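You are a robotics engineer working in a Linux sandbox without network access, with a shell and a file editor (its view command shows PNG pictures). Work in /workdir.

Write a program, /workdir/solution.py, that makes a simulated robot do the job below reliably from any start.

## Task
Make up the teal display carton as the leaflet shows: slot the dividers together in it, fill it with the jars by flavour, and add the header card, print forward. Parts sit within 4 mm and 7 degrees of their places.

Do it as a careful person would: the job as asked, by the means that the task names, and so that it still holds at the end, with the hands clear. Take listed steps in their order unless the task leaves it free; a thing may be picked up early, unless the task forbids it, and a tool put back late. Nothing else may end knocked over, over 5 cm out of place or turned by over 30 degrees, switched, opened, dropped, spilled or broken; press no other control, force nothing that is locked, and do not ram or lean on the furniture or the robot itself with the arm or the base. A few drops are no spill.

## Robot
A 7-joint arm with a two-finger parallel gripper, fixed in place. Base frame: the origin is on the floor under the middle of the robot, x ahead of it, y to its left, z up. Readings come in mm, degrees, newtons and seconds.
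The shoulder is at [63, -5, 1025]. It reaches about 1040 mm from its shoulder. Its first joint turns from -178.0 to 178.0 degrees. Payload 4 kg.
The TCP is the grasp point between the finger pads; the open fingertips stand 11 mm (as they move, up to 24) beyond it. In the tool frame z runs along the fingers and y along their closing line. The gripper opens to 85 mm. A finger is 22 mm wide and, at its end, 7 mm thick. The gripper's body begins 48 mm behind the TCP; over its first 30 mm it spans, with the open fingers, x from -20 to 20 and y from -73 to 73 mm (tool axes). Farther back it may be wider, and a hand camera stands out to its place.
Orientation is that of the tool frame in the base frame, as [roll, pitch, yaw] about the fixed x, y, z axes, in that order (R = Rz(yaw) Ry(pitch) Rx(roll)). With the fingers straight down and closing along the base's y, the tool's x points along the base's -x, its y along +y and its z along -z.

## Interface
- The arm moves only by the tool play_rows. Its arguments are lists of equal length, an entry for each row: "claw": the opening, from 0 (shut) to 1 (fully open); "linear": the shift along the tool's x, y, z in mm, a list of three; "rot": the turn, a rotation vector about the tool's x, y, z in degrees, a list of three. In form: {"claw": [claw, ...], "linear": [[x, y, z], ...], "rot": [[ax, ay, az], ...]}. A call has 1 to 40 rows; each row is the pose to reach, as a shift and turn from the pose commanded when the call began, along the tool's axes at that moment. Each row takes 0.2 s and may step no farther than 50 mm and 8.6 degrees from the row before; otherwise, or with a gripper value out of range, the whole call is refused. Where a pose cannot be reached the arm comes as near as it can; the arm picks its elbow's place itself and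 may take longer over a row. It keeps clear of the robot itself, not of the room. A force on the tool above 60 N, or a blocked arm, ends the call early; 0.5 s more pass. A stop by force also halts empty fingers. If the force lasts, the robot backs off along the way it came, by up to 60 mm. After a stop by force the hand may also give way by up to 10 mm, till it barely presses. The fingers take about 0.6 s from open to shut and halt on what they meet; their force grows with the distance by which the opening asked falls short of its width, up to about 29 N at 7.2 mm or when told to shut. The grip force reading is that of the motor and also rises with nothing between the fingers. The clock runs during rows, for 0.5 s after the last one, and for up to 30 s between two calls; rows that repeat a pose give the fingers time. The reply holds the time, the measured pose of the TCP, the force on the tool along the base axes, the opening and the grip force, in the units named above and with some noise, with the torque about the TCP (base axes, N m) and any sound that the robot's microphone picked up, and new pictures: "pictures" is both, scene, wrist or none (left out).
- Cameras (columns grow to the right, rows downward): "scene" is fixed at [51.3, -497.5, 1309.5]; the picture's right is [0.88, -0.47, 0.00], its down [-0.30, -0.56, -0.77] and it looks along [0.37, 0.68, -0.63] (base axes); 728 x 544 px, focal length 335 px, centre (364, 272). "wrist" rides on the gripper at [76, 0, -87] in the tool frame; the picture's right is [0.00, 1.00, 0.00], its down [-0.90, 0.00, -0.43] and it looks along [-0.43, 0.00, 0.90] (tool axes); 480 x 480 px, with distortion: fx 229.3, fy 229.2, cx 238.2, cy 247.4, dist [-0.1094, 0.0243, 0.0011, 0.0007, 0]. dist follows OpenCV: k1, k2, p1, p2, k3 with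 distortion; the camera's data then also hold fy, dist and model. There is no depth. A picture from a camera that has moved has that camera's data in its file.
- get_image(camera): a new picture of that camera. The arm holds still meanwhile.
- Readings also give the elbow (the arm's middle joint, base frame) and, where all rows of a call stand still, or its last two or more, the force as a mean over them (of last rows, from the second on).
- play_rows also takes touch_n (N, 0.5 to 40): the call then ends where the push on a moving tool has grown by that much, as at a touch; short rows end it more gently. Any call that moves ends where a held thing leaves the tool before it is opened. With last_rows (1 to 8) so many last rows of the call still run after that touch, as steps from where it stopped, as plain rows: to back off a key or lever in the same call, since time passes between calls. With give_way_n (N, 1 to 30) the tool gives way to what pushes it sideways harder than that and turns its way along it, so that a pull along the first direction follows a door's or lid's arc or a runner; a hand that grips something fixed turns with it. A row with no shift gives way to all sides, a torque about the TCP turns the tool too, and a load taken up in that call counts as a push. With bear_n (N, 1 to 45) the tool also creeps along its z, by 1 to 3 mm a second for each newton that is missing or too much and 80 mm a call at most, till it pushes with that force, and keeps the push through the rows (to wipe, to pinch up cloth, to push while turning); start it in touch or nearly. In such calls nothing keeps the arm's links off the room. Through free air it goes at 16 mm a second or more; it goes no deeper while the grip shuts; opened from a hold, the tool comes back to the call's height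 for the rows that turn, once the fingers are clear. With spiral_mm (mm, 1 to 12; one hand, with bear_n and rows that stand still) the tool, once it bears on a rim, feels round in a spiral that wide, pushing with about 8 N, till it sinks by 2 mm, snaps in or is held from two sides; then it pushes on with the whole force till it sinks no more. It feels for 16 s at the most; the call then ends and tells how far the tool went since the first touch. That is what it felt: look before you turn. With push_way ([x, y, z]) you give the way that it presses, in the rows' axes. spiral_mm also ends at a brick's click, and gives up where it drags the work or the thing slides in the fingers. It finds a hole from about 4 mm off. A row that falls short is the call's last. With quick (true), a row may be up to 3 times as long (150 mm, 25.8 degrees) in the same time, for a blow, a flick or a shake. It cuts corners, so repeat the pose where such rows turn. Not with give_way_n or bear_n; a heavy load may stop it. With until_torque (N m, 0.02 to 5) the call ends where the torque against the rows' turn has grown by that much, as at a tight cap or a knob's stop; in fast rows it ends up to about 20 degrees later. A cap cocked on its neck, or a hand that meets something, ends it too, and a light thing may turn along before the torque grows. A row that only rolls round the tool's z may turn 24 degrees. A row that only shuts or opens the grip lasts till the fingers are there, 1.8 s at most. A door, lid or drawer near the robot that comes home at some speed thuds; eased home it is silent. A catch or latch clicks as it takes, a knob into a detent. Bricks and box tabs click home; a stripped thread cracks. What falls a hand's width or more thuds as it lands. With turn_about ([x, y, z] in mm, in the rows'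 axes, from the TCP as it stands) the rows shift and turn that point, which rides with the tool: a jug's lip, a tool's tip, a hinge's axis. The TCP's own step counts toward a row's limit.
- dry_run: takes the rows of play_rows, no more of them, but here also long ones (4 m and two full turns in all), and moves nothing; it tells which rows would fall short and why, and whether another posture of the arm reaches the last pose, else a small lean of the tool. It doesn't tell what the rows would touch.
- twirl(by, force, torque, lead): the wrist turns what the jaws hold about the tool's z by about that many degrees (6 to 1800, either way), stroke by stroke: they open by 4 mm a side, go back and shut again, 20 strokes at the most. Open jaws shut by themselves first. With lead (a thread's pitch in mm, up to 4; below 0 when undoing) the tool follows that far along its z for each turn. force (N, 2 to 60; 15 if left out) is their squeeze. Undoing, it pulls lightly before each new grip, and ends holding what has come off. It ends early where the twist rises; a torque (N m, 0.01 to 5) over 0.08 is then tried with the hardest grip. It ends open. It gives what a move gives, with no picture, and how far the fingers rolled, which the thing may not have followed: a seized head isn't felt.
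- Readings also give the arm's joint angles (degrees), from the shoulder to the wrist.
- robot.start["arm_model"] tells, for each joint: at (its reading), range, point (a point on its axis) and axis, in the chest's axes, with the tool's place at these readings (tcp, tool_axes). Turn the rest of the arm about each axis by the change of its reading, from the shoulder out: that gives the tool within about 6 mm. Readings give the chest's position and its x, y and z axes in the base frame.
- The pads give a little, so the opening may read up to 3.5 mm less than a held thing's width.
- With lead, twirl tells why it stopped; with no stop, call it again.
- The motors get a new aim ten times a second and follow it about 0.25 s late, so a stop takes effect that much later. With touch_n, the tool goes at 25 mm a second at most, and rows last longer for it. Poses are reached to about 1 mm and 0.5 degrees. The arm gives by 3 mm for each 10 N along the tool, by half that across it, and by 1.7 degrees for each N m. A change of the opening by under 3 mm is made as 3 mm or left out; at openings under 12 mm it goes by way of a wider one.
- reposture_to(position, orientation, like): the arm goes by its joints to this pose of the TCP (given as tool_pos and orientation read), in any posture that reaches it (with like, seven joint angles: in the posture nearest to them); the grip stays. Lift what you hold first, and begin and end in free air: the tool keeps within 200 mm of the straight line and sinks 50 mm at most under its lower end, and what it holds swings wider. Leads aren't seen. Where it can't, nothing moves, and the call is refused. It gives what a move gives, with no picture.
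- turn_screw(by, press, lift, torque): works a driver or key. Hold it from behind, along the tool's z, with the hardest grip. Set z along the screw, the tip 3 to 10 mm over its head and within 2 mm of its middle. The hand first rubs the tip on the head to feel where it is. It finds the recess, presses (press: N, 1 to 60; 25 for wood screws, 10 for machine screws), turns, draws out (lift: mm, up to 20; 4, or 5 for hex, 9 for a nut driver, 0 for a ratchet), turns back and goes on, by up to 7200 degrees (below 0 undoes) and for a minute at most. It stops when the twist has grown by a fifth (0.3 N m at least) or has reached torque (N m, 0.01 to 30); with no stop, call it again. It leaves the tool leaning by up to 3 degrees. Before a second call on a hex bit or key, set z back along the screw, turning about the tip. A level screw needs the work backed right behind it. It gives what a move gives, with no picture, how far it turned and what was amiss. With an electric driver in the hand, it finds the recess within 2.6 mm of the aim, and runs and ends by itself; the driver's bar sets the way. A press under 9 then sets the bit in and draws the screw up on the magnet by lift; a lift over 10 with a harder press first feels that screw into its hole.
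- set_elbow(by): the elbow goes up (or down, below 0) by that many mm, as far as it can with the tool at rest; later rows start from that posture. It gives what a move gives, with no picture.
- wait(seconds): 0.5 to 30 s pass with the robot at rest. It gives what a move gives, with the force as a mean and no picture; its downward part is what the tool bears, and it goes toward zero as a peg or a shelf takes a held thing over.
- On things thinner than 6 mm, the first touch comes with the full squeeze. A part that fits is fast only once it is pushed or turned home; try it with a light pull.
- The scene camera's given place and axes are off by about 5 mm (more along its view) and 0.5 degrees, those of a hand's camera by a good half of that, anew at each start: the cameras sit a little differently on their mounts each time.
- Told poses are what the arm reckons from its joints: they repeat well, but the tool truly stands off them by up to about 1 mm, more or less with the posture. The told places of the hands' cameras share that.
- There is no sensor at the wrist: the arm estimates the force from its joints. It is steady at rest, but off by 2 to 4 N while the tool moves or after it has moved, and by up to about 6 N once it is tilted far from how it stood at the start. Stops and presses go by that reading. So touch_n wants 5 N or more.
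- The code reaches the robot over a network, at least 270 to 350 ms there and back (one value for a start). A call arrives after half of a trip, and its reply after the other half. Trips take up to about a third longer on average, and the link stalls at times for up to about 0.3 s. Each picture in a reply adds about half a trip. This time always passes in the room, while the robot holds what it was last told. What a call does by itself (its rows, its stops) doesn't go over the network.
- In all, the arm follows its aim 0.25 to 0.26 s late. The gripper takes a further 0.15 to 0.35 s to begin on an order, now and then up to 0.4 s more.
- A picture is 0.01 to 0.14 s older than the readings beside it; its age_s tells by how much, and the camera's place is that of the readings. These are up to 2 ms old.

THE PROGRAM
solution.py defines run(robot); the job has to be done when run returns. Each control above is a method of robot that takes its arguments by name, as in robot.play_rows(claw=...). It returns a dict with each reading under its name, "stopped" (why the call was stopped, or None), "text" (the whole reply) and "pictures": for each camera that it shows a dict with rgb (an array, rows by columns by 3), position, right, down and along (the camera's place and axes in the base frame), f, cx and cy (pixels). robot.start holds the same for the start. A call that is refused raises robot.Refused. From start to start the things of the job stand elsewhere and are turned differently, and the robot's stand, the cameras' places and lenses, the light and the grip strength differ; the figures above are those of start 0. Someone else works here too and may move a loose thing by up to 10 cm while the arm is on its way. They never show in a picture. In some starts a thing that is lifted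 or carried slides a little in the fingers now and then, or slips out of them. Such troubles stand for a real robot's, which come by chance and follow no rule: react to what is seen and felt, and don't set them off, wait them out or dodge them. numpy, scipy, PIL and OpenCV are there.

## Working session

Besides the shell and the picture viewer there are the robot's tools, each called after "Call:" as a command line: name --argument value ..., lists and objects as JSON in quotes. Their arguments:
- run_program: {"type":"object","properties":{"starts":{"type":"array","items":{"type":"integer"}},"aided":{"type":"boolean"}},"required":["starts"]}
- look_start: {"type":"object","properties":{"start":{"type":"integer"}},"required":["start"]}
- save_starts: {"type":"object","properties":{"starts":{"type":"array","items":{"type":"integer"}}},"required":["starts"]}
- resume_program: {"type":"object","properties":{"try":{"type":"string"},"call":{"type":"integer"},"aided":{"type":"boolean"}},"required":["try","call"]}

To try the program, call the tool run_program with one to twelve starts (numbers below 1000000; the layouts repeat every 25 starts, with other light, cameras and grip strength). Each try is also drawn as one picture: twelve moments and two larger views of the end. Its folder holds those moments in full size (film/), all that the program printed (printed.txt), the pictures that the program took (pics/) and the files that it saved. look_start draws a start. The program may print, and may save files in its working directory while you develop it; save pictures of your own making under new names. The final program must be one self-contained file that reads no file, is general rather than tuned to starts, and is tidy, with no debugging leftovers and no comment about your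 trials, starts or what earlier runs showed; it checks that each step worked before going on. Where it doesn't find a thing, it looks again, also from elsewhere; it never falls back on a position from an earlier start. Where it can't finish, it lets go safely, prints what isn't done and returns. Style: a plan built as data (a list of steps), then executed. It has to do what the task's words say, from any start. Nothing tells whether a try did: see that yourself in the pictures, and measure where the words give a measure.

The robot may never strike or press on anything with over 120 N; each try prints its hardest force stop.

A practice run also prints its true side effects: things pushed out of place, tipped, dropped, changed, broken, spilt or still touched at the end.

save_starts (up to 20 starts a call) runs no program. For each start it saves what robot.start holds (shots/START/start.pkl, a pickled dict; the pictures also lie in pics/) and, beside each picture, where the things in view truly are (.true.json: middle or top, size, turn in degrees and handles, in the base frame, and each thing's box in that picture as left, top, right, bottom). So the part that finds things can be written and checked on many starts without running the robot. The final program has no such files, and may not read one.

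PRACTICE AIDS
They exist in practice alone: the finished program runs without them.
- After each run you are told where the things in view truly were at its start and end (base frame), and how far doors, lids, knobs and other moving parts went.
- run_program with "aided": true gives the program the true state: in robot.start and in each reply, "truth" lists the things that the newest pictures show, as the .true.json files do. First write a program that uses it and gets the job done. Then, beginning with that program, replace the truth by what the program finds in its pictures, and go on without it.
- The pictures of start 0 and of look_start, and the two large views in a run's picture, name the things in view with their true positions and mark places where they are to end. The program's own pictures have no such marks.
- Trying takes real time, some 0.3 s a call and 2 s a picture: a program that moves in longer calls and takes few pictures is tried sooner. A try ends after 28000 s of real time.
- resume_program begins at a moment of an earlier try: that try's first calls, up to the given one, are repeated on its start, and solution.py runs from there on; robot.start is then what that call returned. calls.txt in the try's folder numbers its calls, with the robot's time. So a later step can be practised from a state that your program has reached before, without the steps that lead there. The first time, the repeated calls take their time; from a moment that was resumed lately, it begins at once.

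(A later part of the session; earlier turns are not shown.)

```bash
cd /workdir && cat src/e_planning.py src/f_looking.py
```

```text
# ----------------------------------------------------------------- planning

CARD_OPENING, JAR_OPENING, STRAY_OPENING, JAR_RELEASE = 15.0, 70.0, 62.0, 58.0
ENTRY = CARTON[2] - CARTON_FLOOR    # a part is so far above its seat when it meets the rim
HOVER = 22.0                        # the room left under what is carried
SAG = 10.0                          # and more in case it has slid in the fingers


def outline(part):
    """Points on the edges of a part, in the frame of what holds it."""
    wide, deep, tall = part.size
    if part.kind in CARDS:
        return apply(part.seat, box_points((-wide / 2, -deep / 2, 0), (wide / 2, deep / 2, tall), 4))
    return apply(part.seat, np.vstack([heading(np.arange(0, 360, 12)) * wide / 2 + Z * z for z in (0, 25, 50, tall)]))


def plan_route(arm, goal, points, bench, step):
    """Poses that take the hand up, across and down to a goal, clear of a jar wherever one may have been put."""
    solids, floor = bench.solids(), bench.table + JAR[2]

    def room(hands):
        return clearance(np.vstack([apply(hand, points) for hand in hands]), solids)

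    def through(corners, *pace):
        return [arm.within_reach(hand) for a, b in zip(corners, corners[1:]) for hand in arm.line(a, b, *pace)]

    ends = (arm.aim, goal)
    turn, tight = gap(*ends)[1], min(room([goal]), HOVER) - 1.5
    lowest = min(origin(end)[2] for end in ends)
    if np.linalg.norm((origin(goal) - origin(arm.aim))[:2]) > 30 or turn > 20:
        lowest = max(lowest, floor + HOVER - min((points @ end[2, :3]).min() for end in ends))
    for height in lowest + np.arange(0, 300, 15):
        over = [arm.within_reach(raised(end, max(0, height - origin(end)[2]))) for end in ends]
        if room(over) < HOVER - 1 or room([goal] + through([goal, over[1]], 10, 4)) < tight:
            continue
        direct = over[:1] + arm.line(*over, 10, 4)
        middle = direct[len(direct) // 2]
        inward = -heading(arm.azimuth(origin(middle))) * np.clip(220 - arm.spare_reach(middle), 0, 100) / 100
        for detour in (60, 130) if turn > 45 else (0, 60, 130):
            corners = [over[0], arm.within_reach(pose(inward * detour) @ middle), over[1]]
            across = through(corners, 12, 4)
            if room(over + across) >= HOVER - 1 and all(np.linalg.norm(arm.wrist(hand)) > FOLDED + 30 for hand in across):
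                legs = [through(leg, step) for leg in ([ends[0], over[0]], corners, [over[1], goal])]
                return [hand for leg in legs for hand in leg + leg[-1:]]
    raise Setback("no clear way for the hand")


def crowding(room, least):
    """A cost that grows as the room falls toward the least that will do, and is infinite below."""
    return np.inf if room < least else max(0, least + 6 - room) ** 2 / 6


@dataclass(order=True)
class Grip:
    """A way to move a part: the hand's frame in the part's, and the frame in which the part ends."""
    cost: float
    hand: np.ndarray = field(default=None, compare=False)
    seat: np.ndarray = field(default=None, compare=False)


def hand_cost(arm, hand, lift, points, solids, least):
    """How awkward and how crowded it is to work at a pose and to rise from it."""
    outward = max(0, hand[:3, 2] @ heading(arm.azimuth(origin(hand))))
    cost = max(arm.strain(hand), arm.strain(raised(hand, lift))) + 15 * outward
    return cost + crowding(clearance(apply(hand, points), solids), least) if np.isfinite(cost) else cost


def card_grips(arm, bench, card):
    """The grips by which a card can be drawn out of the block."""
    length, _, tall = card.size
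    frame, solids, points = bench.block @ upright(card.seat), bench.solids(card), hand_points(CARD_OPENING)
    depth = 22 if card.kind == "header" else 15
    grips = []
    for along, yaw, tilt in itertools.product(np.linspace(-0.3, 0.3, 7) * length, (0, 180), range(-28, 50, 7)):
        grip = pose((along, 0, tall - depth), yaw, tilt) @ pose(Z * 12)
        cost = abs(along) / 15 + (tilt / 25) ** 2 + hand_cost(arm, frame @ grip, 45, points, solids, 2)
        grips.append(Grip(cost, grip))
    return sorted(grip for grip in grips if np.isfinite(grip.cost))


def card_placing(arm, holder, seats, grips, solids):
    """The best of the grips for setting a card into one of the seats of a holder."""
    points, best = hand_points(CARD_OPENING), Grip(np.inf)
    for grip, seat in itertools.product(grips, seats):
        if grip.cost < best.cost:
            cost = grip.cost + hand_cost(arm, holder @ seat @ grip.hand, 95, points, solids, 2)
            best = min(best, Grip(cost, grip.hand, seat))
    return best


def seats_of(goal):
    """A divider may go in either way round; the header may not."""
    return [goal.seat] if goal.kind == "header" else [goal.seat, goal.seat @ pose(yaw=180)]


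def best_heading(arm, foot, grip, yaws, opening, solids, least):
    """The cost and the yaw of the best way to hold a jar that stands at foot."""
    points = hand_points(opening)
    solids = [solid for solid in solids if solid.distance(origin(foot) + Z * 20) < 170]
    return min((hand_cost(arm, foot @ pose(yaw=yaw) @ grip, JAR[2] + HOVER, points, solids, least), yaw) for yaw in yaws)


def jar_hold(tilt):
    return pose(Z * (JAR[2] - 13), tilt=tilt) @ pose(Z * 8)


def jar_placing(arm, bench, goal, hold):
    """The cost and the turn of the best way to set a held jar into its cell."""
    yaws = np.arange(0, 360, 7.5) - yaw_of(hold)
    return best_heading(arm, bench.carton @ goal.seat, hold, yaws, JAR_RELEASE, bench.solids(goal), -1.5)


def jar_grip(arm, bench, jar, goal, opening):
    grips = []
    for tilt in (12, 18, 24, 30, 36):
        hold = jar_hold(tilt)
        cost, yaw = best_heading(arm, jar.seat, hold, np.arange(0, 360, 10), opening, bench.solids(jar), (opening - 60) / 3)
        grips.append(Grip(cost + jar_placing(arm, bench, goal, hold)[0] + tilt / 12, pose(yaw=yaw) @ hold))
    return min(grips)


def rescue_grip(arm, bench, jar, least):
    """The best way to take up a stray jar and stand it on a free spot, or else to lay it there for another grip."""
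    table = Solid(raised(bench.carton, -50), (3000, 3000, 50))
    solids, points = bench.solids(jar), hand_points(STRAY_OPENING)
    spots, grips = bench.free_spots(jar)[:3], []
    for height, yaw, tilt in itertools.product((26, 42, 58, 72), range(0, 360, 12), range(-150, 151, 15)):
        grip = pose(Z * height, yaw, tilt) @ pose(Z * 8)
        hand = jar.seat @ grip
        level, shallow = hand[2, 2] > 0.6 and abs(hand[2, 1]) < 0.22, jar.solid().distance(apply(hand, Z * 22)) > -5
        if level and shallow and clearance(apply(hand, points), [table, jar.solid()]) > 4:
            cost = hand_cost(arm, hand, JAR[2], points, solids, least) + 3 * abs(hand[2, 1]) + abs(height - 45) / 15
            grips.append(Grip(cost + 4 * (1 - hand[2, 2]), grip, pose(yaw=-yaw)))
    best = Grip(np.inf)
    for grip in sorted(grips):
        side = -np.sign(angles(grip.seat @ grip.hand)[1])
        lying = pose(Z * JAR[0] / 2, tilt=90 * side) @ pose(-Z * JAR[2] / 2)
        for (effort, attitude), spot, yaw in itertools.product(((0, pose()), (14, lying)), spots, range(0, 360, 20)):
            seat = spot @ pose(yaw=yaw) @ attitude @ grip.seat
            hand = seat @ grip.hand
            cost = grip.cost + effort + 4 * (1 - hand[2, 2])
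            if cost < best.cost and hand[2, 2] > 0.2 and clearance(apply(hand, points), [table]) > 12:
                cost += hand_cost(arm, hand, JAR[2] + HOVER, points, solids, 4)
                best = min(best, Grip(cost + crowding(clearance(outline(Part(jar.kind, seat)), solids), 4), grip.hand, seat))
    return best


def carton_draw(arm, bench):
    """The least pull of the carton toward the robot after which the header can be put in."""
    grips, inward = card_grips(arm, bench, bench.card("header")), -heading(arm.azimuth(origin(bench.carton)))
    costs = [(card_placing(arm, pose(inward * pull) @ bench.carton, [HEADER.seat], grips, []).cost
              + (6 + pull / 30 if pull else 0), pull) for pull in range(0, 161, 20)]
    return inward * min(costs)[1]


def block_path(block, pull, turn):
    """The frames of the block as it is drawn toward its front and turned on the way."""
    return list(itertools.accumulate([block] + [pose((0, -pull / 12, 0), turn / 12)] * 12, np.matmul))


def block_draw(arm, bench):
    """The least pull and turn of the block after which the header can be taken out of it."""
    others = replace(bench, block=None).solids()
    points = np.vstack([outline(card) for card in bench.stock] + [box_points((-50, -100, 0), (50, 100, 22), 5)])
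    least, best = min(8, clearance(apply(bench.block, points), others) - 1), (np.inf, 0, 0)
    draws = [(pull, turn) for pull in (0, 14, 26, 38) for turn in (0, -7, 7, -14, 14, -21, 21) if abs(turn) <= pull]
    for pull, turn in draws:
        effort = 5 + pull / 20 + abs(turn) / 10 if pull else 0
        path = block_path(bench.block, pull, turn)
        if effort < best[0] and clearance(np.vstack([apply(frame, points) for frame in path[::3]]), others) >= least:
            grips = card_grips(arm, replace(bench, block=path[-1]), bench.card("header"))
            best = min(best, (effort + card_placing(arm, path[-1], SPARE_SLOTS, grips, []).cost, pull, turn))
    return best[1:]


# ------------------------------------------------------------------ looking

# Wide views, as: turn from the carton's azimuth, distance short of the carton, tilt of the hand.
LOOKOUTS = ((0, 170, 35), (30, 170, 35), (-3, 290, 4), (-22, 170, 35), (-30, 300, 6),
            (25, 260, 8), (42, 110, 35), (18, 60, 40), (-14, 60, 35))
# Close views of the carton, as: turn of the hand from its azimuth, slant of the line of sight.
CARTON_VIEWS = ((70, 18), (70, -12), (0, -8), (-70, -12), (-70, 18))


class Scout:
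    """Takes the hand about the bench and keeps track of the things on it."""

    def __init__(self, robot):
        self.robot, self.arm, self.bench = robot, Arm(robot), Bench()
        self.held = None            # the part in the fingers, with its frame in the hand's
        self.cast = 0.0             # how far the light shifts the hues of the lids
        self.drift = np.zeros(3)    # how far the work has shifted the carton
        self.aside = 0.0            # by how much views are turned, so that each attempt at a step sees things anew

    def route(self, goal):
        arm = self.arm
        points = [hand_points(max(arm.opening, arm.claw))]
        if self.held:
            points += [outline(self.held), outline(self.held) - SAG * arm.aim[2, :3]]
        return plan_route(arm, goal, np.vstack(points), self.bench, 30 if self.held else 42)

    def withdraw(self):
        """Takes the empty hand high up and the arm back to its ready posture."""
        arm = self.arm
        high = arm.within_reach(raised(arm.aim, max(self.bench.table + 330 - origin(arm.aim)[2], 0)))
        if not any(arm.play(self.route(high)) for _ in range(2)):
            raise Setback("the hand did not get clear of the bench")
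        arm.face(arm.azimuth(origin(arm.aim)))

    def travel(self, goal, look=False):
        arm = self.arm
        if not self.held and arm.contorted():
            self.withdraw()
        elif not self.held:
            arm.raise_elbow()
        arrived = arm.play(self.route(goal), look)
        self.check_hold()
        if not arrived:
            raise Setback("the hand did not get where it should")
        return arm.view

    def check_hold(self):
        arm = self.arm
        if self.held and (arm.opening < max(self.held.size[1] - 10, 1.0) or "left the tool" in str(arm.reply["stopped"])):
            name, self.held = self.held.name, None
            raise Setback(f"the {name} has slipped out of the fingers")

    def in_the_way(self, without=None):
        """The solids that may hide something from the hand's camera."""
        tall = [solid for solid in self.bench.parts(without) if solid.size[2] > CARTON[2]]
        return tall + ([self.held.solid(self.arm.hand)] if self.held else [])

    def lookout(self, near, turn, short, tilt):
        arm = self.arm
        azimuth, distance = arm.azimuth(near) + turn - self.aside / 3, np.linalg.norm((near - arm.shoulder)[:2])
        place = arm.shoulder * (1, 1, 0) + heading(azimuth) * max(distance - short, 320) + Z * (self.bench.table + 350)
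        return self.travel(arm.within_reach(pose(place, azimuth + self.aside, tilt)), look=True)

    def inspect(self, target, yaws, slants, distance):
        """A close view of a target from the easiest of the given directions; earlier ones are preferred."""
        arm, solids, points = self.arm, self.bench.solids(), hand_points(self.arm.claw)
        hands = [arm.within_reach(arm.viewpoint(target, yaw + self.aside, slant, distance + more))
                 for more in (0, 40, 90) for slant in slants for yaw in yaws]
        costs = [arm.strain(hand) + crowding(clearance(apply(hand, points), solids), 8) + 4 * k / len(hands)
                 for k, hand in enumerate(hands)]
        return self.travel(hands[int(np.argmin(costs))], look=True)

    def spot_carton(self):
        """Roughly where the carton is, from the fixed camera or else from a look round."""
        near = spot_carton(View(self.robot.get_image(camera="scene")["pictures"]["scene"]))
        for azimuth in (0, -50, -100, 50, 100, 150):
            if near is None:
                self.arm.face(azimuth)
                near = spot_carton(self.lookout(self.arm.shoulder + heading(azimuth) * 600, 0, 170, 35))
        if near is None:
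            raise Setback("the carton is not in sight")
        return near

    def note_carton(self, view, near):
        """Finds the carton in a view, turned as nearly as it can be as before.  Tells whether it did."""
        bench = self.bench
        found = search_carton(view, near * (1, 1, 0), bench.table)
        rise, least = (5.0, 0.3) if bench.carton is None else (0.01, 0.5)
        if found is not None and bench.carton is not None:
            found = found @ pose(yaw=90 * round((yaw_of(bench.carton) - yaw_of(found)) / 90))
        fit = max((fit_carton(view, guess, [part.solid(guess) for part in bench.contents if part.size[2] > CARTON[2]], rise=rise)
                   for guess in (bench.carton, found) if guess is not None), default=Fit(0))
        dbg('note_carton', fit.frame, fit.share)  #dbg
        if fit.share > least:
            bench.carton = fit.frame
        return fit.share > least

    def relocate_carton(self, near):
        """Finds the carton in a wide view, which it returns."""
        for lookout in LOOKOUTS:
            if self.note_carton(self.lookout(near, *lookout), near):
                return self.arm.view
        raise Setback("the carton is not in sight")

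    def measure_carton(self):
        """Finds the empty carton and its front, and how the hand's camera sits on its mount."""
        arm, bench = self.arm, self.bench
        near = self.spot_carton() if bench.carton is None else origin(bench.carton)
        arm.face(arm.azimuth(near))
        arm.claw = 0.0
        views = [self.relocate_carton(near)]
        rim = apply(bench.carton, Z * CARTON[2])
        for turn, slant in CARTON_VIEWS:
            hand = arm.viewpoint(rim, arm.azimuth(rim) + turn + self.aside, slant, 255)
            views.append(self.travel(arm.within_reach(hand), look=True))
        turned = [calibrate(views, bench.carton @ pose(yaw=yaw))[1] for yaw in range(0, 360, 90)]
        *_, (_, _, rival), (correction, carton, agreed) = sorted((calibrate(views, frame) for frame in turned),
                                                                 key=lambda found: found[2].mean())
        dbg('calibrated', origin(correction), turn_of(correction), carton, rival.mean(), agreed)  #dbg
        if (agreed - rival).mean() < 0.06 or agreed[1:].min() < 0.5:
            raise Setback("the views of the carton disagree")
        arm.correction, bench.carton = correction, carton

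    def note_block(self, views):
        """Finds the block where it was, or else anywhere near the carton.  Tells whether it did."""
        bench, fits = self.bench, [Fit(0)]
        yaws = np.arange(0, 360, 3) if bench.block is None else yaw_of(bench.block) + np.arange(-60, 61, 3)
        for guess in (bench.block, *search_block(views, origin(bench.carton), bench.table, bench.stock, yaws)):
            if guess is not None:
                nearest_first = sorted(views, key=lambda view: np.linalg.norm(view.eye - origin(guess)))
                block, _, agreed = fit_block(nearest_first, guess, bench.stock, [])
                fits.append(Fit(agreed.mean(), block))
        dbg('note_block', max(fits).frame, *[fit.share for fit in fits])  #dbg
        if max(fits).share > 0.4:
            bench.block = max(fits).frame
        return max(fits).share > 0.4

    def side_views(self, target, slants):
        """Close views of a target from its left and from its right."""
        turns = np.array([70, 45, 20])
        return [self.inspect(target, self.arm.azimuth(target) + side * turns, slants, 240) for side in (1, -1)]

    def loose_lids(self, views):
        """The lids that the views show, but for those of the packed jars."""
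        bench = self.bench
        filled = [part.solid(bench.carton) for part in bench.contents if part.kind in COLUMNS]
        return [lid for lid in search_lids(views, origin(bench.carton), 600, bench.table + JAR[2])
                if lid.score > 0.43 and lid.coloured and clearance(lid.place[None], filled) > 0]

    def note_jars(self, lids):
        """Notes the upright jars that are still to be packed.  Returns the lids whose flavours may be mixed up."""
        bench = self.bench
        bench.jars, bench.strays = [], []
        matches = match_lids(lids, bench.missing())
        dbg('note_jars', len(lids), *[f'{f[0]} {l.place[:2].round()} {l.score:.2f} {l.hue:.0f}+{l.doubt:.0f}' for l, f in matches])  #dbg
        for lid, flavour in matches:
            jar = Part(flavour, pose(lid.place - Z * JAR[2]))
            (bench.strays if bench.on_carton(jar) else bench.jars).append(jar)
        if len(matches) > len(ROWS):
            self.cast = np.median([lid.hue - LID_HUES[flavour] for lid, flavour in matches if flavour != "guava"])
        unclear = {lid: flavour for lid, flavour in matches if lid.unclear}
        return list(unclear) if len({*unclear.values(), *bench.missing()}) > 1 else []

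    def note_strays(self, views):
        """Searches the views for the missing jars in any attitude."""
        bench = self.bench
        for flavour in bench.missing():
            fit = JarSearch(views, LID_HUES[flavour] + self.cast).best(origin(bench.carton), 520, bench.table, bench.solids())
            dbg('note_strays', flavour, fit.share, fit.frame @ pose(Z * 42))  #dbg
            if fit.share > (0.4 if len(views) < len(LOOKOUTS) else 0.3):
                bench.strays.append(Part(flavour, fit.frame))

    def survey(self):
        """Looks over the bench, from one place after another, until all the things are found."""
        bench = self.bench
        self.arm.claw = 0.0
        views, block_seen = [self.relocate_carton(origin(bench.carton))], not bench.stock
        for lookout in LOOKOUTS[1:]:
            views.append(self.lookout(origin(bench.carton), *lookout))
            if len(views) >= 3:
                block_seen = block_seen or self.note_block(views)
                lids = self.loose_lids(views)
                if (unclear := self.note_jars(lids)) and block_seen:
                    self.note_jars([Lid(views + self.side_views(lid.place, (36, 28)), lid.place, lid.score)
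                                    if lid in unclear else lid for lid in lids])
                if len(views) >= 5:
                    self.note_strays(views)
                if block_seen and not bench.missing():
                    bench.spots = bench.spots or [jar.seat for jar in bench.jars]
                    return
        raise Setback("some jars are not in sight" if block_seen else "the cards are not in sight")

    def sight_stray(self, jar):
        """Brings a stray jar's frame up to date from two close views."""
        self.arm.claw = 0.0
        search = JarSearch(self.side_views(jar.middle, (20, 8)), LID_HUES[jar.kind] + self.cast)
        fit = search.best(jar.middle, 40, self.bench.table, self.bench.solids(jar))
        dbg('sight_stray', fit.share, fit.frame @ pose(Z * 42))  #dbg
        if fit.share < 0.42:
            raise Setback(f"the fallen {jar.name} is not where it was")
        jar.seat = fit.frame

    def sight_carton(self, pushed=0 * X):
        """The carton's frame, brought up to date from the latest picture.  It is expected where it was pushed."""
        bench, expected = self.bench, pose(pushed) @ self.bench.carton
        view, solids = self.arm.view, self.in_the_way()
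        fits = [fit_carton(view, expected @ pose(shift), solids) for shift in (0 * X, 7 * X, -7 * X, 7 * Y, -7 * Y)]
        fit = max(fits + [fit_carton(view, expected, solids, (2.5, 2))], key=lambda fit: fit.share - gap(fit.frame, expected)[0] / 100)
        dbg('sight_carton', fit.frame, 'moved', inverse(expected) @ fit.frame, fit.share)  #dbg
        if fit.share < (0.35 if gap(fit.frame, expected)[0] < 2.5 else 0.5):
            raise Setback("the carton is not where it was")
        self.drift += origin(fit.frame) - origin(bench.carton)
        bench.carton = fit.frame
        return fit.frame

    def sight_block(self, views, card):
        """Brings the block and its cards up to date from close views of one of them."""
        bench = self.bench
        block, seats, agreed = fit_block(views, bench.block, bench.stock, replace(bench, block=None).solids())
        dbg('sight_block', block, 'moved', inverse(bench.block) @ block, agreed, np.array([s[0, 3] for s in seats]), np.array([angles(s)[2] for s in seats]))  #dbg
        if agreed.mean() < 0.45 or agreed[bench.stock.index(card)] < 0.3:
            raise Setback(f"the {card.name} is not where it was")
        bench.block = block
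        for part, seat, share in zip(bench.stock, seats, agreed):
            if share > 0.45:
                part.seat = seat

    def lid_shift(self, view, jar, holder):
        """How far a close view shows a standing jar's lid from where it should be; None if it is not there."""
        top = apply(holder @ jar.seat, Z * JAR[2])
        lids = [lid for lid in search_lids([view], top, 60, top[2])
                if np.linalg.norm(lid.place - top) < 10 and (lid.misfit(jar.kind) < 1 or not lid.coloured)]
        seen, agreed = fit_lid(view, lids[0].place) if lids else (top, 0.0)
        dbg('lid_shift', jar.kind, seen - top, agreed, *[f'{l.score:.2f} {l.hue:.0f}+{l.doubt:.0f}' for l in lids[:1]])  #dbg
        return (seen - top) * (1, 1, 0) if agreed > 0.5 else None

    def shown_packed(self, part):
        """Whether the latest picture shows a part in its place in the carton."""
        view, carton = self.arm.view, self.bench.carton
        if part.kind in COLUMNS:
            shift = self.lid_shift(view, part, carton)
            return shift is not None and np.linalg.norm(shift) < 5
        if part.kind == "header":
            dbg('print_share', print_share(view, carton @ part.seat))  #dbg
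            return print_share(view, carton @ part.seat) > 0.2
        return fit_card(view, part.solid(carton), self.in_the_way()).share > 0.4

    def not_packed(self, parts):
        """Those of the parts that no view from above, of up to three, shows in their places in the carton."""
        arm, bench = self.arm, self.bench
        arm.claw = 0.0
        middle = apply(bench.carton, Z * CARTON[2])
        for turns, slants in (((0, 45, -45), (0, -8)), ((80, 55), (-4, 6)), ((-80, -55), (6, -4))):
            if parts and self.note_carton(self.inspect(middle, arm.azimuth(middle) + np.array(turns), slants, 280), middle):
                parts = [part for part in parts if not self.shown_packed(part)]
        return parts

    def check_display(self):
        """Checks the jars and the header; the dividers, checked as they went in, are hidden between the jars."""
        amiss = self.not_packed([part for part in self.bench.contents if part.size[2] > CARTON[2]])
        if amiss:
            raise Setback("not seen in its place: " + ", ".join(part.name for part in amiss))
```

```bash
cd /workdir && cat src/c_vision.py
```

```text
# ------------------------------------------------------------------- vision

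class View:
    """A picture with its camera.  The opening is given for the hand's camera only."""

    def __init__(self, picture, opening=None, correction=np.eye(4)):
        self.rgb = np.asarray(picture["rgb"], np.float32)
        self.focal = np.array([picture["f"], picture.get("fy", picture["f"])])
        self.centre = np.array([picture["cx"], picture["cy"]])
        self.distortion = np.array(picture.get("dist", np.zeros(5)), float)
        self.told = pose(picture["position"])
        axes = np.column_stack([picture["right"], picture["down"], picture["along"]])
        self.told[:3, :3] = Rotation.from_matrix(axes).as_matrix()
        self.frame = self.told @ correction
        self.opening = opening

    @property
    def eye(self):
        return origin(self.frame)

    def project(self, points):
        local = (points - self.eye) @ self.frame[:3, :3]
        x, y = (np.clip(local[..., k] / np.maximum(local[..., 2], 1e-3), -4, 4) for k in (0, 1))
        k1, k2, p1, p2, k3 = self.distortion
        r = x * x + y * y
        gain = 1 + r * (k1 + r * (k2 + r * k3))
        bent = [x * gain + 2 * p1 * x * y + p2 * (r + 2 * x * x), y * gain + 2 * p2 * x * y + p1 * (r + 2 * y * y)]
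        return np.stack(bent, -1) * self.focal + self.centre

    def shows(self, pixels):
        """Which pixels are in the picture and clear of the gripper."""
        rows, columns = self.rgb.shape[:2]
        inside = ((pixels > 5) & (pixels < (columns - 6, rows - 6))).all(-1)
        if self.opening is None:
            return inside
        x, y = np.moveaxis((pixels - self.centre) / self.focal, -1, 0)
        off_finger = np.maximum(np.abs(np.abs(x) - (self.opening / 2 + 4) / 122) - 0.11, 0)
        return inside & (y < np.minimum(0.06 + 1.5 * off_finger, 0.2 + 0.3 * off_finger))

    def colours(self, pixels):
        flat = pixels.reshape(len(pixels), -1, 2).astype(np.float32)
        found = cv2.remap(self.rgb, flat, None, cv2.INTER_LINEAR, borderMode=cv2.BORDER_REPLICATE)
        return found.reshape(pixels.shape[:-1] + (3,))

    def measure(self, points, quality):
        """A quality of the colour seen at each point; NaN where it is out of sight."""
        pixels = self.project(points)
        return np.where(self.shows(pixels), quality(self.colours(pixels)), np.nan)

    def thin_lines(self):
        """The view with only what is thin and lighter than its surroundings left in it."""
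        lines = copy(self)
        lines.rgb = cv2.morphologyEx(self.rgb, cv2.MORPH_TOPHAT, np.ones((5, 5), np.uint8))
        return lines

    def hidden(self, points, solids, margin=0.0):
        rays = points[:, None] + unit(self.eye - points)[:, None] * np.arange(3, 200, 2.5)[:, None]
        covered = np.zeros(len(points), bool)
        for solid in solids:
            covered |= solid.distance(rays).min(1) < margin
        return covered


def ramp(value, low, high):
    return np.clip((value - low) / (high - low), 0, 1)


def hsv(rgb):
    flat = cv2.cvtColor(np.asarray(rgb, np.float32).reshape(-1, 1, 3) / 255, cv2.COLOR_RGB2HSV)
    return np.moveaxis(flat.reshape(np.shape(rgb)), -1, 0)


def teal(rgb):
    hue, saturation, value = hsv(rgb)
    return ramp(np.abs(hue - 180), 30, 20) * ramp(saturation, 0.2, 0.4) * ramp(value, 0.03, 0.08)


def yellow(rgb):
    hue, saturation, value = hsv(rgb)
    return ramp(np.abs(hue - 64), 20, 13) * ramp(saturation, 0.35, 0.55) * ramp(value, 0.1, 0.2)


def white(rgb):
    _, saturation, value = hsv(rgb)
    return ramp(saturation, 0.3, 0.15) * ramp(value, 0.2, 0.4)


def mean_seen(values, missing=0.0):
    """The mean over the first axis that leaves out NaN."""
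    count = np.isfinite(values).sum(0)
    return np.where(count > 0, np.nansum(values, 0) / np.maximum(count, 1), missing)


class Chart:
    """A square grid over the table, on which patterns are searched for."""

    def __init__(self, middle, span, step):
        ticks = np.arange(-span, span + step, step)
        self.step = step
        self.points = np.stack(np.meshgrid(middle[0] + ticks, middle[1] + ticks, [0.0], indexing="ij"), -1)[:, :, 0]

    def layer(self, views, quality, height, shift=0.0):
        return np.array([view.measure(self.points + Z * height + shift, quality) for view in views], np.float32)

    def shifted(self, layer, offset):
        shift = np.float32([[1, 0, -offset[1] / self.step], [0, 1, -offset[0] / self.step]])
        return cv2.warpAffine(layer, shift, layer.shape[::-1])

    def search(self, probes, yaws, count=1):
        """The best distinct matches, as (score, place, yaw), for probes given as (layer, points, weight)."""
        probes = [(np.float32(layer * weight / len(points)), points) for layer, points, weight in probes]
        scores = np.array([sum(self.shifted(layer, x * right + y * back) for layer, points in probes for x, y in points)
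                           for right, back in heading(np.add.outer(yaws, (0, 90)))])
        peaks = np.argwhere(scores == maximum_filter(scores, 5))
        return [(scores[k, i, j], self.points[i, j], yaws[k]) for k, i, j in peaks[np.argsort(-scores[tuple(peaks.T)])[:count]]]


# How red, green and blue change when an edge is crossed in its outward direction.
DARKER, LESS_RED, LESS_TEAL = (-0.33, -0.33, -0.33), (-1, 0, 0), (0, -0.4, -0.6)
OFF_TEAL, ANY_CHANGE = (0.8, -0.2, -0.2), (0, 0, 0)


def edge(start, end, outward, change, count):
    """Samples of a straight edge, as rows of point, half stretch, outward direction and change of colour."""
    start, run = np.array(start, float), np.subtract(end, start)
    points = start + (np.arange(count)[:, None] + 0.5) / count * run
    stretch = unit(run) * min(3.0, 0.4 * np.linalg.norm(run) / count)
    return np.hstack([points, np.tile(np.concatenate([stretch, outward, change]), (count, 1))])


def peak(slope, offsets, reach):
    """Where each row of slopes peaks within reach, and how high."""
    rows = np.arange(len(slope))
    top = np.where(np.abs(offsets) <= reach, slope, -np.inf).argmax(1)
    before, at, after = (slope[rows, top + k] for k in (-1, 0, 1))
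    shift = np.clip(0.5 * (before - after) / np.minimum(before - 2 * at + after, -1e-6), -1, 1)
    return offsets[top] + shift * (offsets[1] - offsets[0]), np.where((at >= before) & (at >= after), at, 0)


class Trace:
    """The places where a view shows the sampled edges of a thing, within reach pixels of where they should be."""

    def __init__(self, view, frame, edges, reach):
        points = apply(frame, edges[:, :3])
        pixels = view.project(points)
        along = view.project(points + edges[:, 3:6] @ frame[:3, :3].T) - pixels
        outward = view.project(points + edges[:, 6:9] @ frame[:3, :3].T) - pixels
        normals = unit(along[:, ::-1] * (1, -1))
        normals *= np.sign((normals * outward).sum(1, keepdims=True))
        offsets = np.arange(-reach - 2, reach + 2.1, 0.25)
        grid = (pixels[:, None, None] + offsets[:, None, None] * normals[:, None, None]
                + np.linspace(-1, 1, 5)[:, None] * along[:, None, None])
        slopes, change = 4 * gaussian_filter1d(view.colours(grid).mean(2), 2.0, axis=1, order=1), edges[:, None, 9:]
        slope = np.where(change.any(-1), (slopes * change).sum(-1), np.linalg.norm(slopes, axis=-1) / 2)
        found, strength = peak(slope, offsets, reach)
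        shown = view.shows(pixels)
        good = shown & (strength > 4)
        self.view, self.expected = view, shown.sum()
        self.points, self.normals = edges[good, :3], normals[good]
        self.pixels = (pixels + found[:, None] * normals)[good]

    def misses(self, frame):
        return ((self.view.project(apply(frame, self.points)) - self.pixels) * self.normals).sum(1)


def fit_edges(sights, place, spread, reaches):
    """Fits parameters, which start at zero, so that edges lie where the views show them.

    A sight is a view with edge samples; place(parameters) gives a frame for each.
    Returns the parameters and, for each sight, how many samples agree and how many should.
    """
    values = np.zeros(len(spread))
    for reach in reaches:
        traces = [Trace(view, frame, edges, reach) for (view, edges), frame in zip(sights, place(values))]

        def misses(trial):
            found = np.concatenate([trace.misses(frame) for trace, frame in zip(traces, place(trial))])
            soft = reach / 5
            return np.concatenate([np.sign(found) * soft * np.sqrt(np.log1p((found / soft) ** 2)), trial / spread])

        values = least_squares(misses, values, x_scale=spread, max_nfev=25).x
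    agreed = [(np.abs(trace.misses(frame)) < 0.9).sum() for trace, frame in zip(traces, place(values))]
    return values, np.array(agreed), np.array([trace.expected for trace in traces])


@dataclass(order=True)
class Fit:
    """A frame found in pictures, and the share of the thing's edges that agree with it."""
    share: float
    frame: np.ndarray = field(default=None, compare=False)


def in_sight(view, frame, edges, solids, margin=0.0):
    """The edge samples that no solid hides; the first is kept so that there always is one."""
    keep = ~view.hidden(apply(frame, edges[:, :3]), solids, margin)
    keep[0] = True
    return edges[keep]


def spot_carton(view):
    """Roughly where a view shows a teal patch of the carton's size within the arm's reach."""
    chart = Chart((0, 0), 1150, 10)
    patch = mean_seen(chart.layer([view], teal, TABLE + CARTON[2] / 2))
    distance = np.linalg.norm(chart.points, axis=-1)
    inside = list(itertools.product((-60, -30, 0, 30, 60), repeat=2))
    around = 190 * heading(np.arange(0, 360, 20))[:, :2]
    score, place, _ = chart.search([(patch * (distance > 200) * (distance < 1000), inside, 1), (patch, around, -1)], [0])[0]
    return place if score > 0.3 else None


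def search_carton(view, near, table):
    """The carton's frame, up to quarter turns, from its outline."""
    chart = Chart(near, 270, 3)
    rim, foot = (chart.layer([view], teal, height)[0] for height in (table + CARTON[2], table))

    def square(half):
        return [p for s in (-half, half) for t in np.linspace(-85, 85, 7) for p in ((s, t), (t, s))]

    probes = [(np.nan_to_num(rim - 0.4), square(89), 1), (np.nan_to_num(0.4 - np.fmin(rim, foot)), square(97), 1)]
    score, place, yaw = chart.search(probes, np.arange(0, 90, 2))[0]
    return pose(place + Z * table, yaw) if score > 0.3 else None


def carton_edges(eye):
    """The carton's outline and the edges of its rim, for an eye given in the carton's frame."""
    (wide, deep), top = np.array(CARTON[:2]) / 2, CARTON[2]
    found = []
    for s in (-1, 1):
        for wall, run in ((s * wide * X, (deep - 4) * Y), (s * deep * Y, (wide - 4) * X)):
            lines = ((top, DARKER, 10), (0, OFF_TEAL, 24)) if (eye - wall) @ wall > 0 else ((top, OFF_TEAL, 24),)
            found += [edge(wall - run + Z * z, wall + run + Z * z, unit(wall), change, count) for z, change, count in lines]
        slot = HEADER_Y + s * SLOT / 2
        found.append(edge((-76, slot, top), (76, slot, top), -s * Y, DARKER, 12))
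        for k in (-1, 0, 1):
            x, y = k * CELL, GRID_Y + k * CELL
            found.append(edge((s * INSIDE, y - 22, top), (s * INSIDE, y + 22, top), -s * X, DARKER, 3))
            found.append(edge((x - 22, GRID_Y + s * INSIDE, top), (x + 22, GRID_Y + s * INSIDE, top), -s * Y, DARKER, 3))
        for row, side in itertools.product((-1, 1), repeat=2):
            y = GRID_Y + (row * CELL + side * SLOT) / 2
            found.append(edge((s * (INSIDE + 1.5), y, top), (s * (INSIDE + 5), y, top), -side * Y, LESS_TEAL, 2))
    return np.vstack(found)


def carton_sight(view, carton, solids=()):
    return view, in_sight(view, carton, carton_edges(apply(inverse(carton), view.eye)), solids, 3.0)


def fit_carton(view, carton, solids, reaches=(8, 4, 2), rise=0.01):
    """The share of the carton's edges that agree with a view, and its frame refined in that view."""
    def place(v):
        return [carton @ pose(v[:3], v[3])]

    spread = np.array([reaches[0], reaches[0], rise, reaches[0] / 2])
    values, agreed, expected = fit_edges([carton_sight(view, carton, solids)], place, spread, reaches)
    dbg('fit_carton', values, agreed, expected)  #dbg
    return Fit(agreed[0] / max(expected[0], 16), place(values)[0])


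def calibrate(views, carton):
    """How the hand's camera truly sits on its mount, and the carton's frame, from views of the empty carton."""
    def place(v):
        for view in views:
            view.frame = view.told @ twist(v[4:7], v[7:])
        return [carton @ pose(v[:3], v[3])] * len(views)

    views = [copy(view) for view in views]
    sights = [carton_sight(view, carton) for view in views]
    values, agreed, expected = fit_edges(sights, place, np.array([10, 10, 5, 5, 4, 4, 6, 0.5, 0.5, 0.5]), (9, 5, 3, 2))
    return twist(values[4:7], values[7:]), place(values)[0], agreed / np.maximum(expected, 40)


def search_block(views, near, table, stock, yaws):
    """The likeliest frames of the block, from the header's print, the white dividers and the cut edges on top."""
    chart = Chart(near, 520, 5)

    def common(seen, quality, height):
        """Where views agree on a colour; a card that one of them shows edge on is but a thin line."""
        layers = np.nan_to_num([chart.layer(seen, quality, table + height, shift) for shift in 2.2 * heading(np.arange(0, 360, 72))])
        best, second = np.sort(layers.max(0), 0)[:-3:-1]
        return best * (0.3 + 0.7 * second)

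    def along(kinds, places, back=0.0):
        return [origin(card.seat)[:2] + (x, back) for card in stock if card.kind in kinds for x in places]

    face, ends, dividers = (-70, -45, -15, 15, 45, 70), (-95, 95), ["brown", "white"]
    print_, band, strips = common(views, yellow, 108), common(views, teal, 126), common(views, white, 52)
    tops = common([view.thin_lines() for view in views], lambda rgb: ramp(rgb.mean(-1), 8, 30), 56)
    probes = [(print_, along(["header"], face, -4), 1.5), (print_, along(["header"], ends), -0.5),
              (band, along(["header"], face, -5), 1.0), (band, along(["header"], ends), -0.5),
              (strips, along(["white"], face), 1.0), (strips, along(["white"], ends), -0.5),
              (strips, along(["brown"], face), -0.5), (tops, along(dividers, face), 2.0),
              (tops, along(dividers, face[::2], -14) + along(dividers, face[1::2], 14), -1.5)]
    matches = chart.search([probe for probe in probes if probe[1]], yaws, 8)
    return [pose(place + Z * table, yaw) for score, place, yaw in matches if score > max(0.7, matches[0][0] - 0.7)]


def card_edges(kind, eye):
    """The top and the ends of an upright card, for an eye given in the card's frame."""
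    length, thick, top = CARDS[kind]
    front = np.sign(eye[1]) if abs(eye[1]) > 0.12 * (eye[2] - top) else 0
    heights, count = ((20, top - 5), 12) if kind == "header" else ((15, top - 5), 5)
    found = []
    for s in (-1, 1):
        found.append(edge((6 - length / 2, s * thick / 2, top), (length / 2 - 6, s * thick / 2, top), s * Y,
                          DARKER, 7 if s == front else 14))
        if front:
            x, y = s * length / 2, thick / 2 * (front if s * eye[0] < length / 2 else -front)
            found.append(edge(*((x, y, z) for z in heights), s * X, ANY_CHANGE, count))
    return np.vstack(found)


def fit_card(view, card, solids=()):
    """How well a view shows the top edge of an upright card, and how that edge is shifted sideways and turned."""
    length, thick, top = card.size
    change = DARKER if card.size == CARDS["header"] else LESS_RED
    edges = np.vstack([edge((10 - length / 2, s * thick / 2, top), (length / 2 - 10, s * thick / 2, top),
                            s * Y, change, 50) for s in (-1, 1)])
    (shift, turn), agreed, expected = fit_edges([(view, in_sight(view, card.frame, edges, solids))],
                                                lambda v: [card.frame @ pose(Y * v[0], v[1])], np.array([2.0, 0.5]), (4, 2))
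    dbg('fit_card', shift, turn, agreed, expected)  #dbg
    return Fit(agreed[0] / max(expected[0], 16), pose(Y * shift, turn))


def print_share(view, header):
    """How much of the header's print a view shows: a teal band over yellow, however pale or dim the light makes them."""
    def share(lean, heights, low, high):
        def tinged(rgb):
            hue, saturation, _ = hsv(rgb)
            return (low < hue) & (hue < high) & (saturation > 0.1)

        points = [(x, -1.5, z) for x in range(-75, 76, 5) for z in heights]
        return mean_seen(view.measure(apply(header @ pose(lean=lean), points), tinged))

    if apply(inverse(header), view.eye)[1] > -30:
        return 0.0
    return max(min(share(lean, range(115, 146, 5), 100, 215), share(lean, (92, 98, 104), 44, 85)) for lean in (-3, -1, 1, 3))


def search_lean(view, block, seat):
    """The header's frame in the block, leant so that the white top edge and the teal band under it are met."""
    def score(trial):
        def seen(quality, y, z):
            points = apply(block @ trial, [(x, y, z) for x in range(-70, 71, 5)])
            return mean_seen(view.measure(points, quality))
        return seen(white, 0, top) + seen(teal, -1.5, top - 5) - seen(teal, 4, top)

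    top = CARDS["header"][2]
    if not view.shows(view.project(apply(block @ upright(seat), [(0, -16, top), (0, 16, top)]))).all():
        return seat
    return max((leaning(upright(seat), lean) for lean in np.arange(-6, 6.1, 0.25)), key=score)


def fit_block(views, block, cards, solids):
    """The block's frame, the frames of its cards and the share of each card's edges that agree.

    Each card may slide along its slot and lean in it.
    """
    starts = [search_lean(views[0], block, card.seat) if card.kind == "header" else upright(card.seat) for card in cards]

    def seats(v):
        return [leaning(seat @ pose(X * slide), lean) for seat, (slide, lean) in zip(starts, v[3:].reshape(-1, 2))]

    def base(v):
        return block @ pose((v[0], v[1], 0), v[2])

    bodies = [Solid(block @ seat, card.size) for card, seat in zip(cards, starts)]
    sights = [(view, in_sight(view, body.frame, card_edges(card.kind, apply(inverse(body.frame), view.eye)),
                              [other for other in bodies if other is not body] + list(solids), 1.0))
              for view in views for card, body in zip(cards, bodies)]
    spread = np.array([4, 4, 3] + [v for card in cards for v in ((2.0, 3.0) if card.kind == "header" else (0.7, 0.6))])
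    values, agreed, expected = fit_edges(sights, lambda v: [base(v) @ seat for seat in seats(v)] * len(views),
                                         spread, (5, 3, 2))
    agreed, expected = (count.reshape(len(views), -1).sum(0) for count in (agreed, expected))
    return base(values), seats(values), agreed / np.maximum(expected, 8)


class Lid:
    """A round top found in views.  Glare may bleach it, so its hue is also taken from its side, which the table warms."""

    def __init__(self, views, place, score):
        samples = []
        for view in views:
            sight = unit(view.eye - place)
            top = 13 * heading(np.arange(0, 360, 30))
            side = LID_RADIUS * heading(bearing(sight) + np.linspace(-45, 45, len(top))) - 7 * Z
            for points, weight, warmth in ((top, 1.0, 0), (side, 0.35 * ramp(sight[2], 0.98, 0.93), 10)):
                pixels = view.project(place + points)
                hue, saturation, value = hsv(view.colours(pixels))
                seen = view.shows(pixels) & (weight > 0) & (value > 0.15)
                samples.append((hue + warmth * ramp(value, 1, 0.7), saturation * seen, weight * (0.03 + ramp(value, 0.99, 0.93))))
        hue, saturation, trust = np.hstack(samples)
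        weights = saturation ** 2 * trust + 1e-9
        self.place, self.score, self.coloured = place, score, (saturation > 0.25).sum() >= 8
        self.hue, self.doubt = np.average(hue, weights=weights), 14 * ramp(weights.sum(), 1, 0)

    def misfit(self, flavour):
        """Under 1 where the lid may be of a flavour."""
        low, high = HUE_RANGES[flavour]
        return min(1, ((2 * self.hue - low - high) / (high - low + 2 * self.doubt)) ** 2)

    @property
    def unclear(self):
        return sum(self.misfit(flavour) < 1 for flavour in HUE_RANGES) > 1


def match_lids(lids, flavours):
    """Pairs lids with the flavours that are wanted, as well as their hues allow."""
    costs = np.reshape([lid.misfit(flavour) - 3 * lid.score * (lid.misfit(flavour) < 1)
                        for lid in lids for flavour in flavours], (len(lids), len(flavours)))
    return [(lids[i], flavours[j]) for i, j in zip(*linear_sum_assignment(costs)) if costs[i, j] < 1]


def search_lids(views, near, span, height):
    """The round, evenly coloured tops at a height, the clearest first."""
    chart = Chart(near, span, 2)
    spokes = heading(np.arange(0, 360, 11.25))
    disc = cv2.getStructuringElement(cv2.MORPH_ELLIPSE, (19, 19)).astype(np.float32)
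    scores = []
    for view in views:
        pixels = view.project(chart.points + Z * height)
        dx, dy = np.gradient(cv2.GaussianBlur(view.colours(pixels), (0, 0), 0.7), axis=(0, 1))
        steep = np.sqrt((dx * dx + dy * dy).sum(-1))
        ring = 0
        for spoke in spokes[:len(spokes) // 2]:
            across = ((dx * spoke[0] + dy * spoke[1]) ** 2).sum(-1) / (steep ** 2 + 25)
            ring = ring + sum(chart.shifted(np.float32(across), s * spoke * LID_RADIUS) for s in (-1, 1))
        rough = cv2.filter2D(np.float32(steep ** 2 / (steep ** 2 + 50)), -1, disc / disc.sum())
        whole = cv2.blur(np.float32(view.shows(pixels)), (25, 25)) > 0.85
        scores.append(np.where(whole, ring / len(spokes) - rough, np.nan))
    slack = [np.where(np.isfinite(one), maximum_filter(np.nan_to_num(one), 3), np.nan) for one in scores]
    score = mean_seen(np.array(slack)) + 0.05 * mean_seen(np.array(scores))
    peaks = np.argwhere((score == maximum_filter(score, 31)) & (score > 0.3))
    return sorted((Lid(views, chart.points[i, j] + Z * height, score[i, j]) for i, j in peaks), key=lambda lid: -lid.score)


def fit_lid(view, middle):
    """The middle of a lid's top refined in one view, and the share of its rim that agrees."""
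    def rim(v):
        return view.project(middle + (v[0], v[1], 0) + heading(np.arange(0, 360, 6.0)) * (LID_RADIUS + v[2]))

    values = np.zeros(3)
    for reach in (5, 3, 2):
        pixels = rim(values)
        normals = unit(rim(values + Z) - pixels)
        offsets = np.arange(-reach - 3, reach + 2.1, 0.25)
        grid = (pixels[:, None, None] + offsets[:, None, None] * normals[:, None, None]
                + np.linspace(-1.5, 1.5, 4)[:, None] * (normals[:, ::-1] * (1, -1))[:, None, None])
        profiles = view.colours(grid).mean(2)
        unlike = np.linalg.norm(profiles - profiles[:, :6].mean(1, keepdims=True), axis=-1)
        found, strength = peak(4 * gaussian_filter1d(70 * np.tanh(unlike / 70), 2.0, order=1), offsets, reach)
        shown = view.shows(pixels)
        good, seen = shown & (strength > 5), pixels + found[:, None] * normals

        def misses(trial):
            return np.concatenate([((rim(trial) - seen) * normals).sum(1)[good], trial / (10, 10, 0.3)])

        values = least_squares(misses, values, loss="soft_l1", f_scale=0.5).x
    return middle + (values[0], values[1], 0), (np.abs(misses(values)[:-3]) < 1.3).sum() / max(shown.sum(), 25)


def shades(rgb, hue):
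    """How pale each pixel is, and how strongly it has a hue."""
    seen, saturation, value = hsv(rgb)
    unlike_white = (rgb[..., :2].max(-1) - rgb[..., ::2].min(-1)) / (255 * value + 1)
    tint = saturation * ramp(np.abs(seen - hue), 7 + hue / 6, hue / 7)
    return np.dstack([ramp(unlike_white, 0.5, 0) * ramp(value, 0.12, 0.35), tint * ramp(value, 0.1, 0.25)])


def jar_edges():
    """Samples of the edges of a jar whose x axis is turned to the eye.

    The rows hold a point (from the jar's middle), the way that it faces, the way across the edge,
    and how the two shades fall that way.
    """
    pale, tint, half = np.array([1.0, 0.0]), np.array([0.0, 1.5]), JAR[2] / 2
    front, rows = heading(np.linspace(-65, 65, 7)), []
    for z, across in ((12.5, -Z), (27, Z), (68, -Z)):
        rows += [(LID_RADIUS * out + Z * (z - half), out, across, fall) for out in front for fall in (tint, -pale)]
    for z, fall in ((6, pale), (20, tint), (34, pale), (47, pale), (60, pale), (73, tint), (79, tint)):
        rows += [(LID_RADIUS * out + Z * (z - half), X, out, fall) for out in (Y, -Y)]
    for end, fall, radius in ((-Z, pale, LID_RADIUS - 1), (Z, tint, LID_RADIUS)):
        rows += [(half * end - radius * out, 2 * end, 0.7 * (end - out), fall) for out in front]
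        rows += [(half * end + radius * out, 0.7 * out - end, end, fall) for out in front]
    return map(np.array, zip(*rows))


class JarSearch:
    """Finds a jar in any attitude by its white and coloured bands."""

    def __init__(self, views, hue):
        self.views = views
        self.shades = [shades(cv2.GaussianBlur(view.rgb, (0, 0), 0.7), hue) for view in views]
        self.points, self.normals, self.across, self.falls = jar_edges()

    def places(self, near, span, table, solids):
        """The free places around which the views show most of both white and the colour."""
        places = np.vstack([Chart(near, span, 8).points.reshape(-1, 3) + Z * (table + z) for z in range(25, 120, 10)])
        mixed = []
        for view, shade in zip(self.views, self.shades):
            pixels = view.project(places)
            column, row = np.int32(pixels.clip(0, np.subtract(shade.shape[1::-1], 1))).T
            borders = cv2.blur(ramp(-(shade - cv2.blur(shade, (9, 9))).prod(-1), 0, 0.02), (35, 35))
            mixed.append(np.where(view.shows(pixels), np.minimum(borders[row, column], 0.2), np.nan))
        score = np.nansum(mixed, 0) / (np.isfinite(mixed).sum(0) + 1)
        return places[np.argsort(-score * (room_at(places, solids) > 15))[:2000]]

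    def likeness(self, middles, axes, reach):
        """How clearly the views show the edges of jars, from samples so far to either side of them."""
        total = count = 0
        for view, shade in zip(self.views, self.shades):
            sight = unit(view.eye - middles)
            side = unit(np.cross(axes, sight))
            bases = np.stack([np.cross(side, axes), side, axes], 1)
            pixels = [view.project(middles[:, None] + (self.points + s * reach * self.across) @ bases) for s in (-1, 1)]
            inner, outer = (cv2.remap(shade, np.float32(one), None, cv2.INTER_LINEAR) for one in pixels)
            facing = np.maximum(np.einsum("nij,nj->ni", bases, sight) @ self.normals.T, 0) * view.shows(pixels[0])
            total += (facing * np.tanh(3 * ((inner - outer) * self.falls).sum(-1))).sum(1)
            count += facing.sum(1)
        return total / (count + 15)

    def best(self, near, span, table, solids):
        """The best match clear of the solids, found by mutation and selection."""
        def score(reach):
            return self.likeness(middles, axes, reach) * (room_at(middles, solids) > 15) * (middles[:, 2] > table + 20)

        random = np.random.default_rng(len(self.views))
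        middles, axes = random.choice(self.places(near, span, table, solids), 20000), unit(random.normal(size=(20000, 3)))
        for spread, reach, kept in np.geomspace((7, 7, 400), (0.4, 2.5, 10), 15):
            chosen = np.resize(np.argsort(-score(reach))[:int(kept)], 2000)
            middles = middles[chosen] + random.normal(0, spread, (2000, 3))
            axes = unit(axes[chosen] + random.normal(0, spread / 30, (2000, 3)))
            middles[-200:] += 12 * axes[-200:]      # end for end, the bands look much the same
            axes[-200:] *= -1
        share, middle, axis = max(zip(score(2.5), middles, axes), key=lambda found: found[0])
        return Fit(share, pose(middle, bearing(-axis), np.degrees(np.arccos(axis[2]))) @ pose(-Z * JAR[2] / 2))
```

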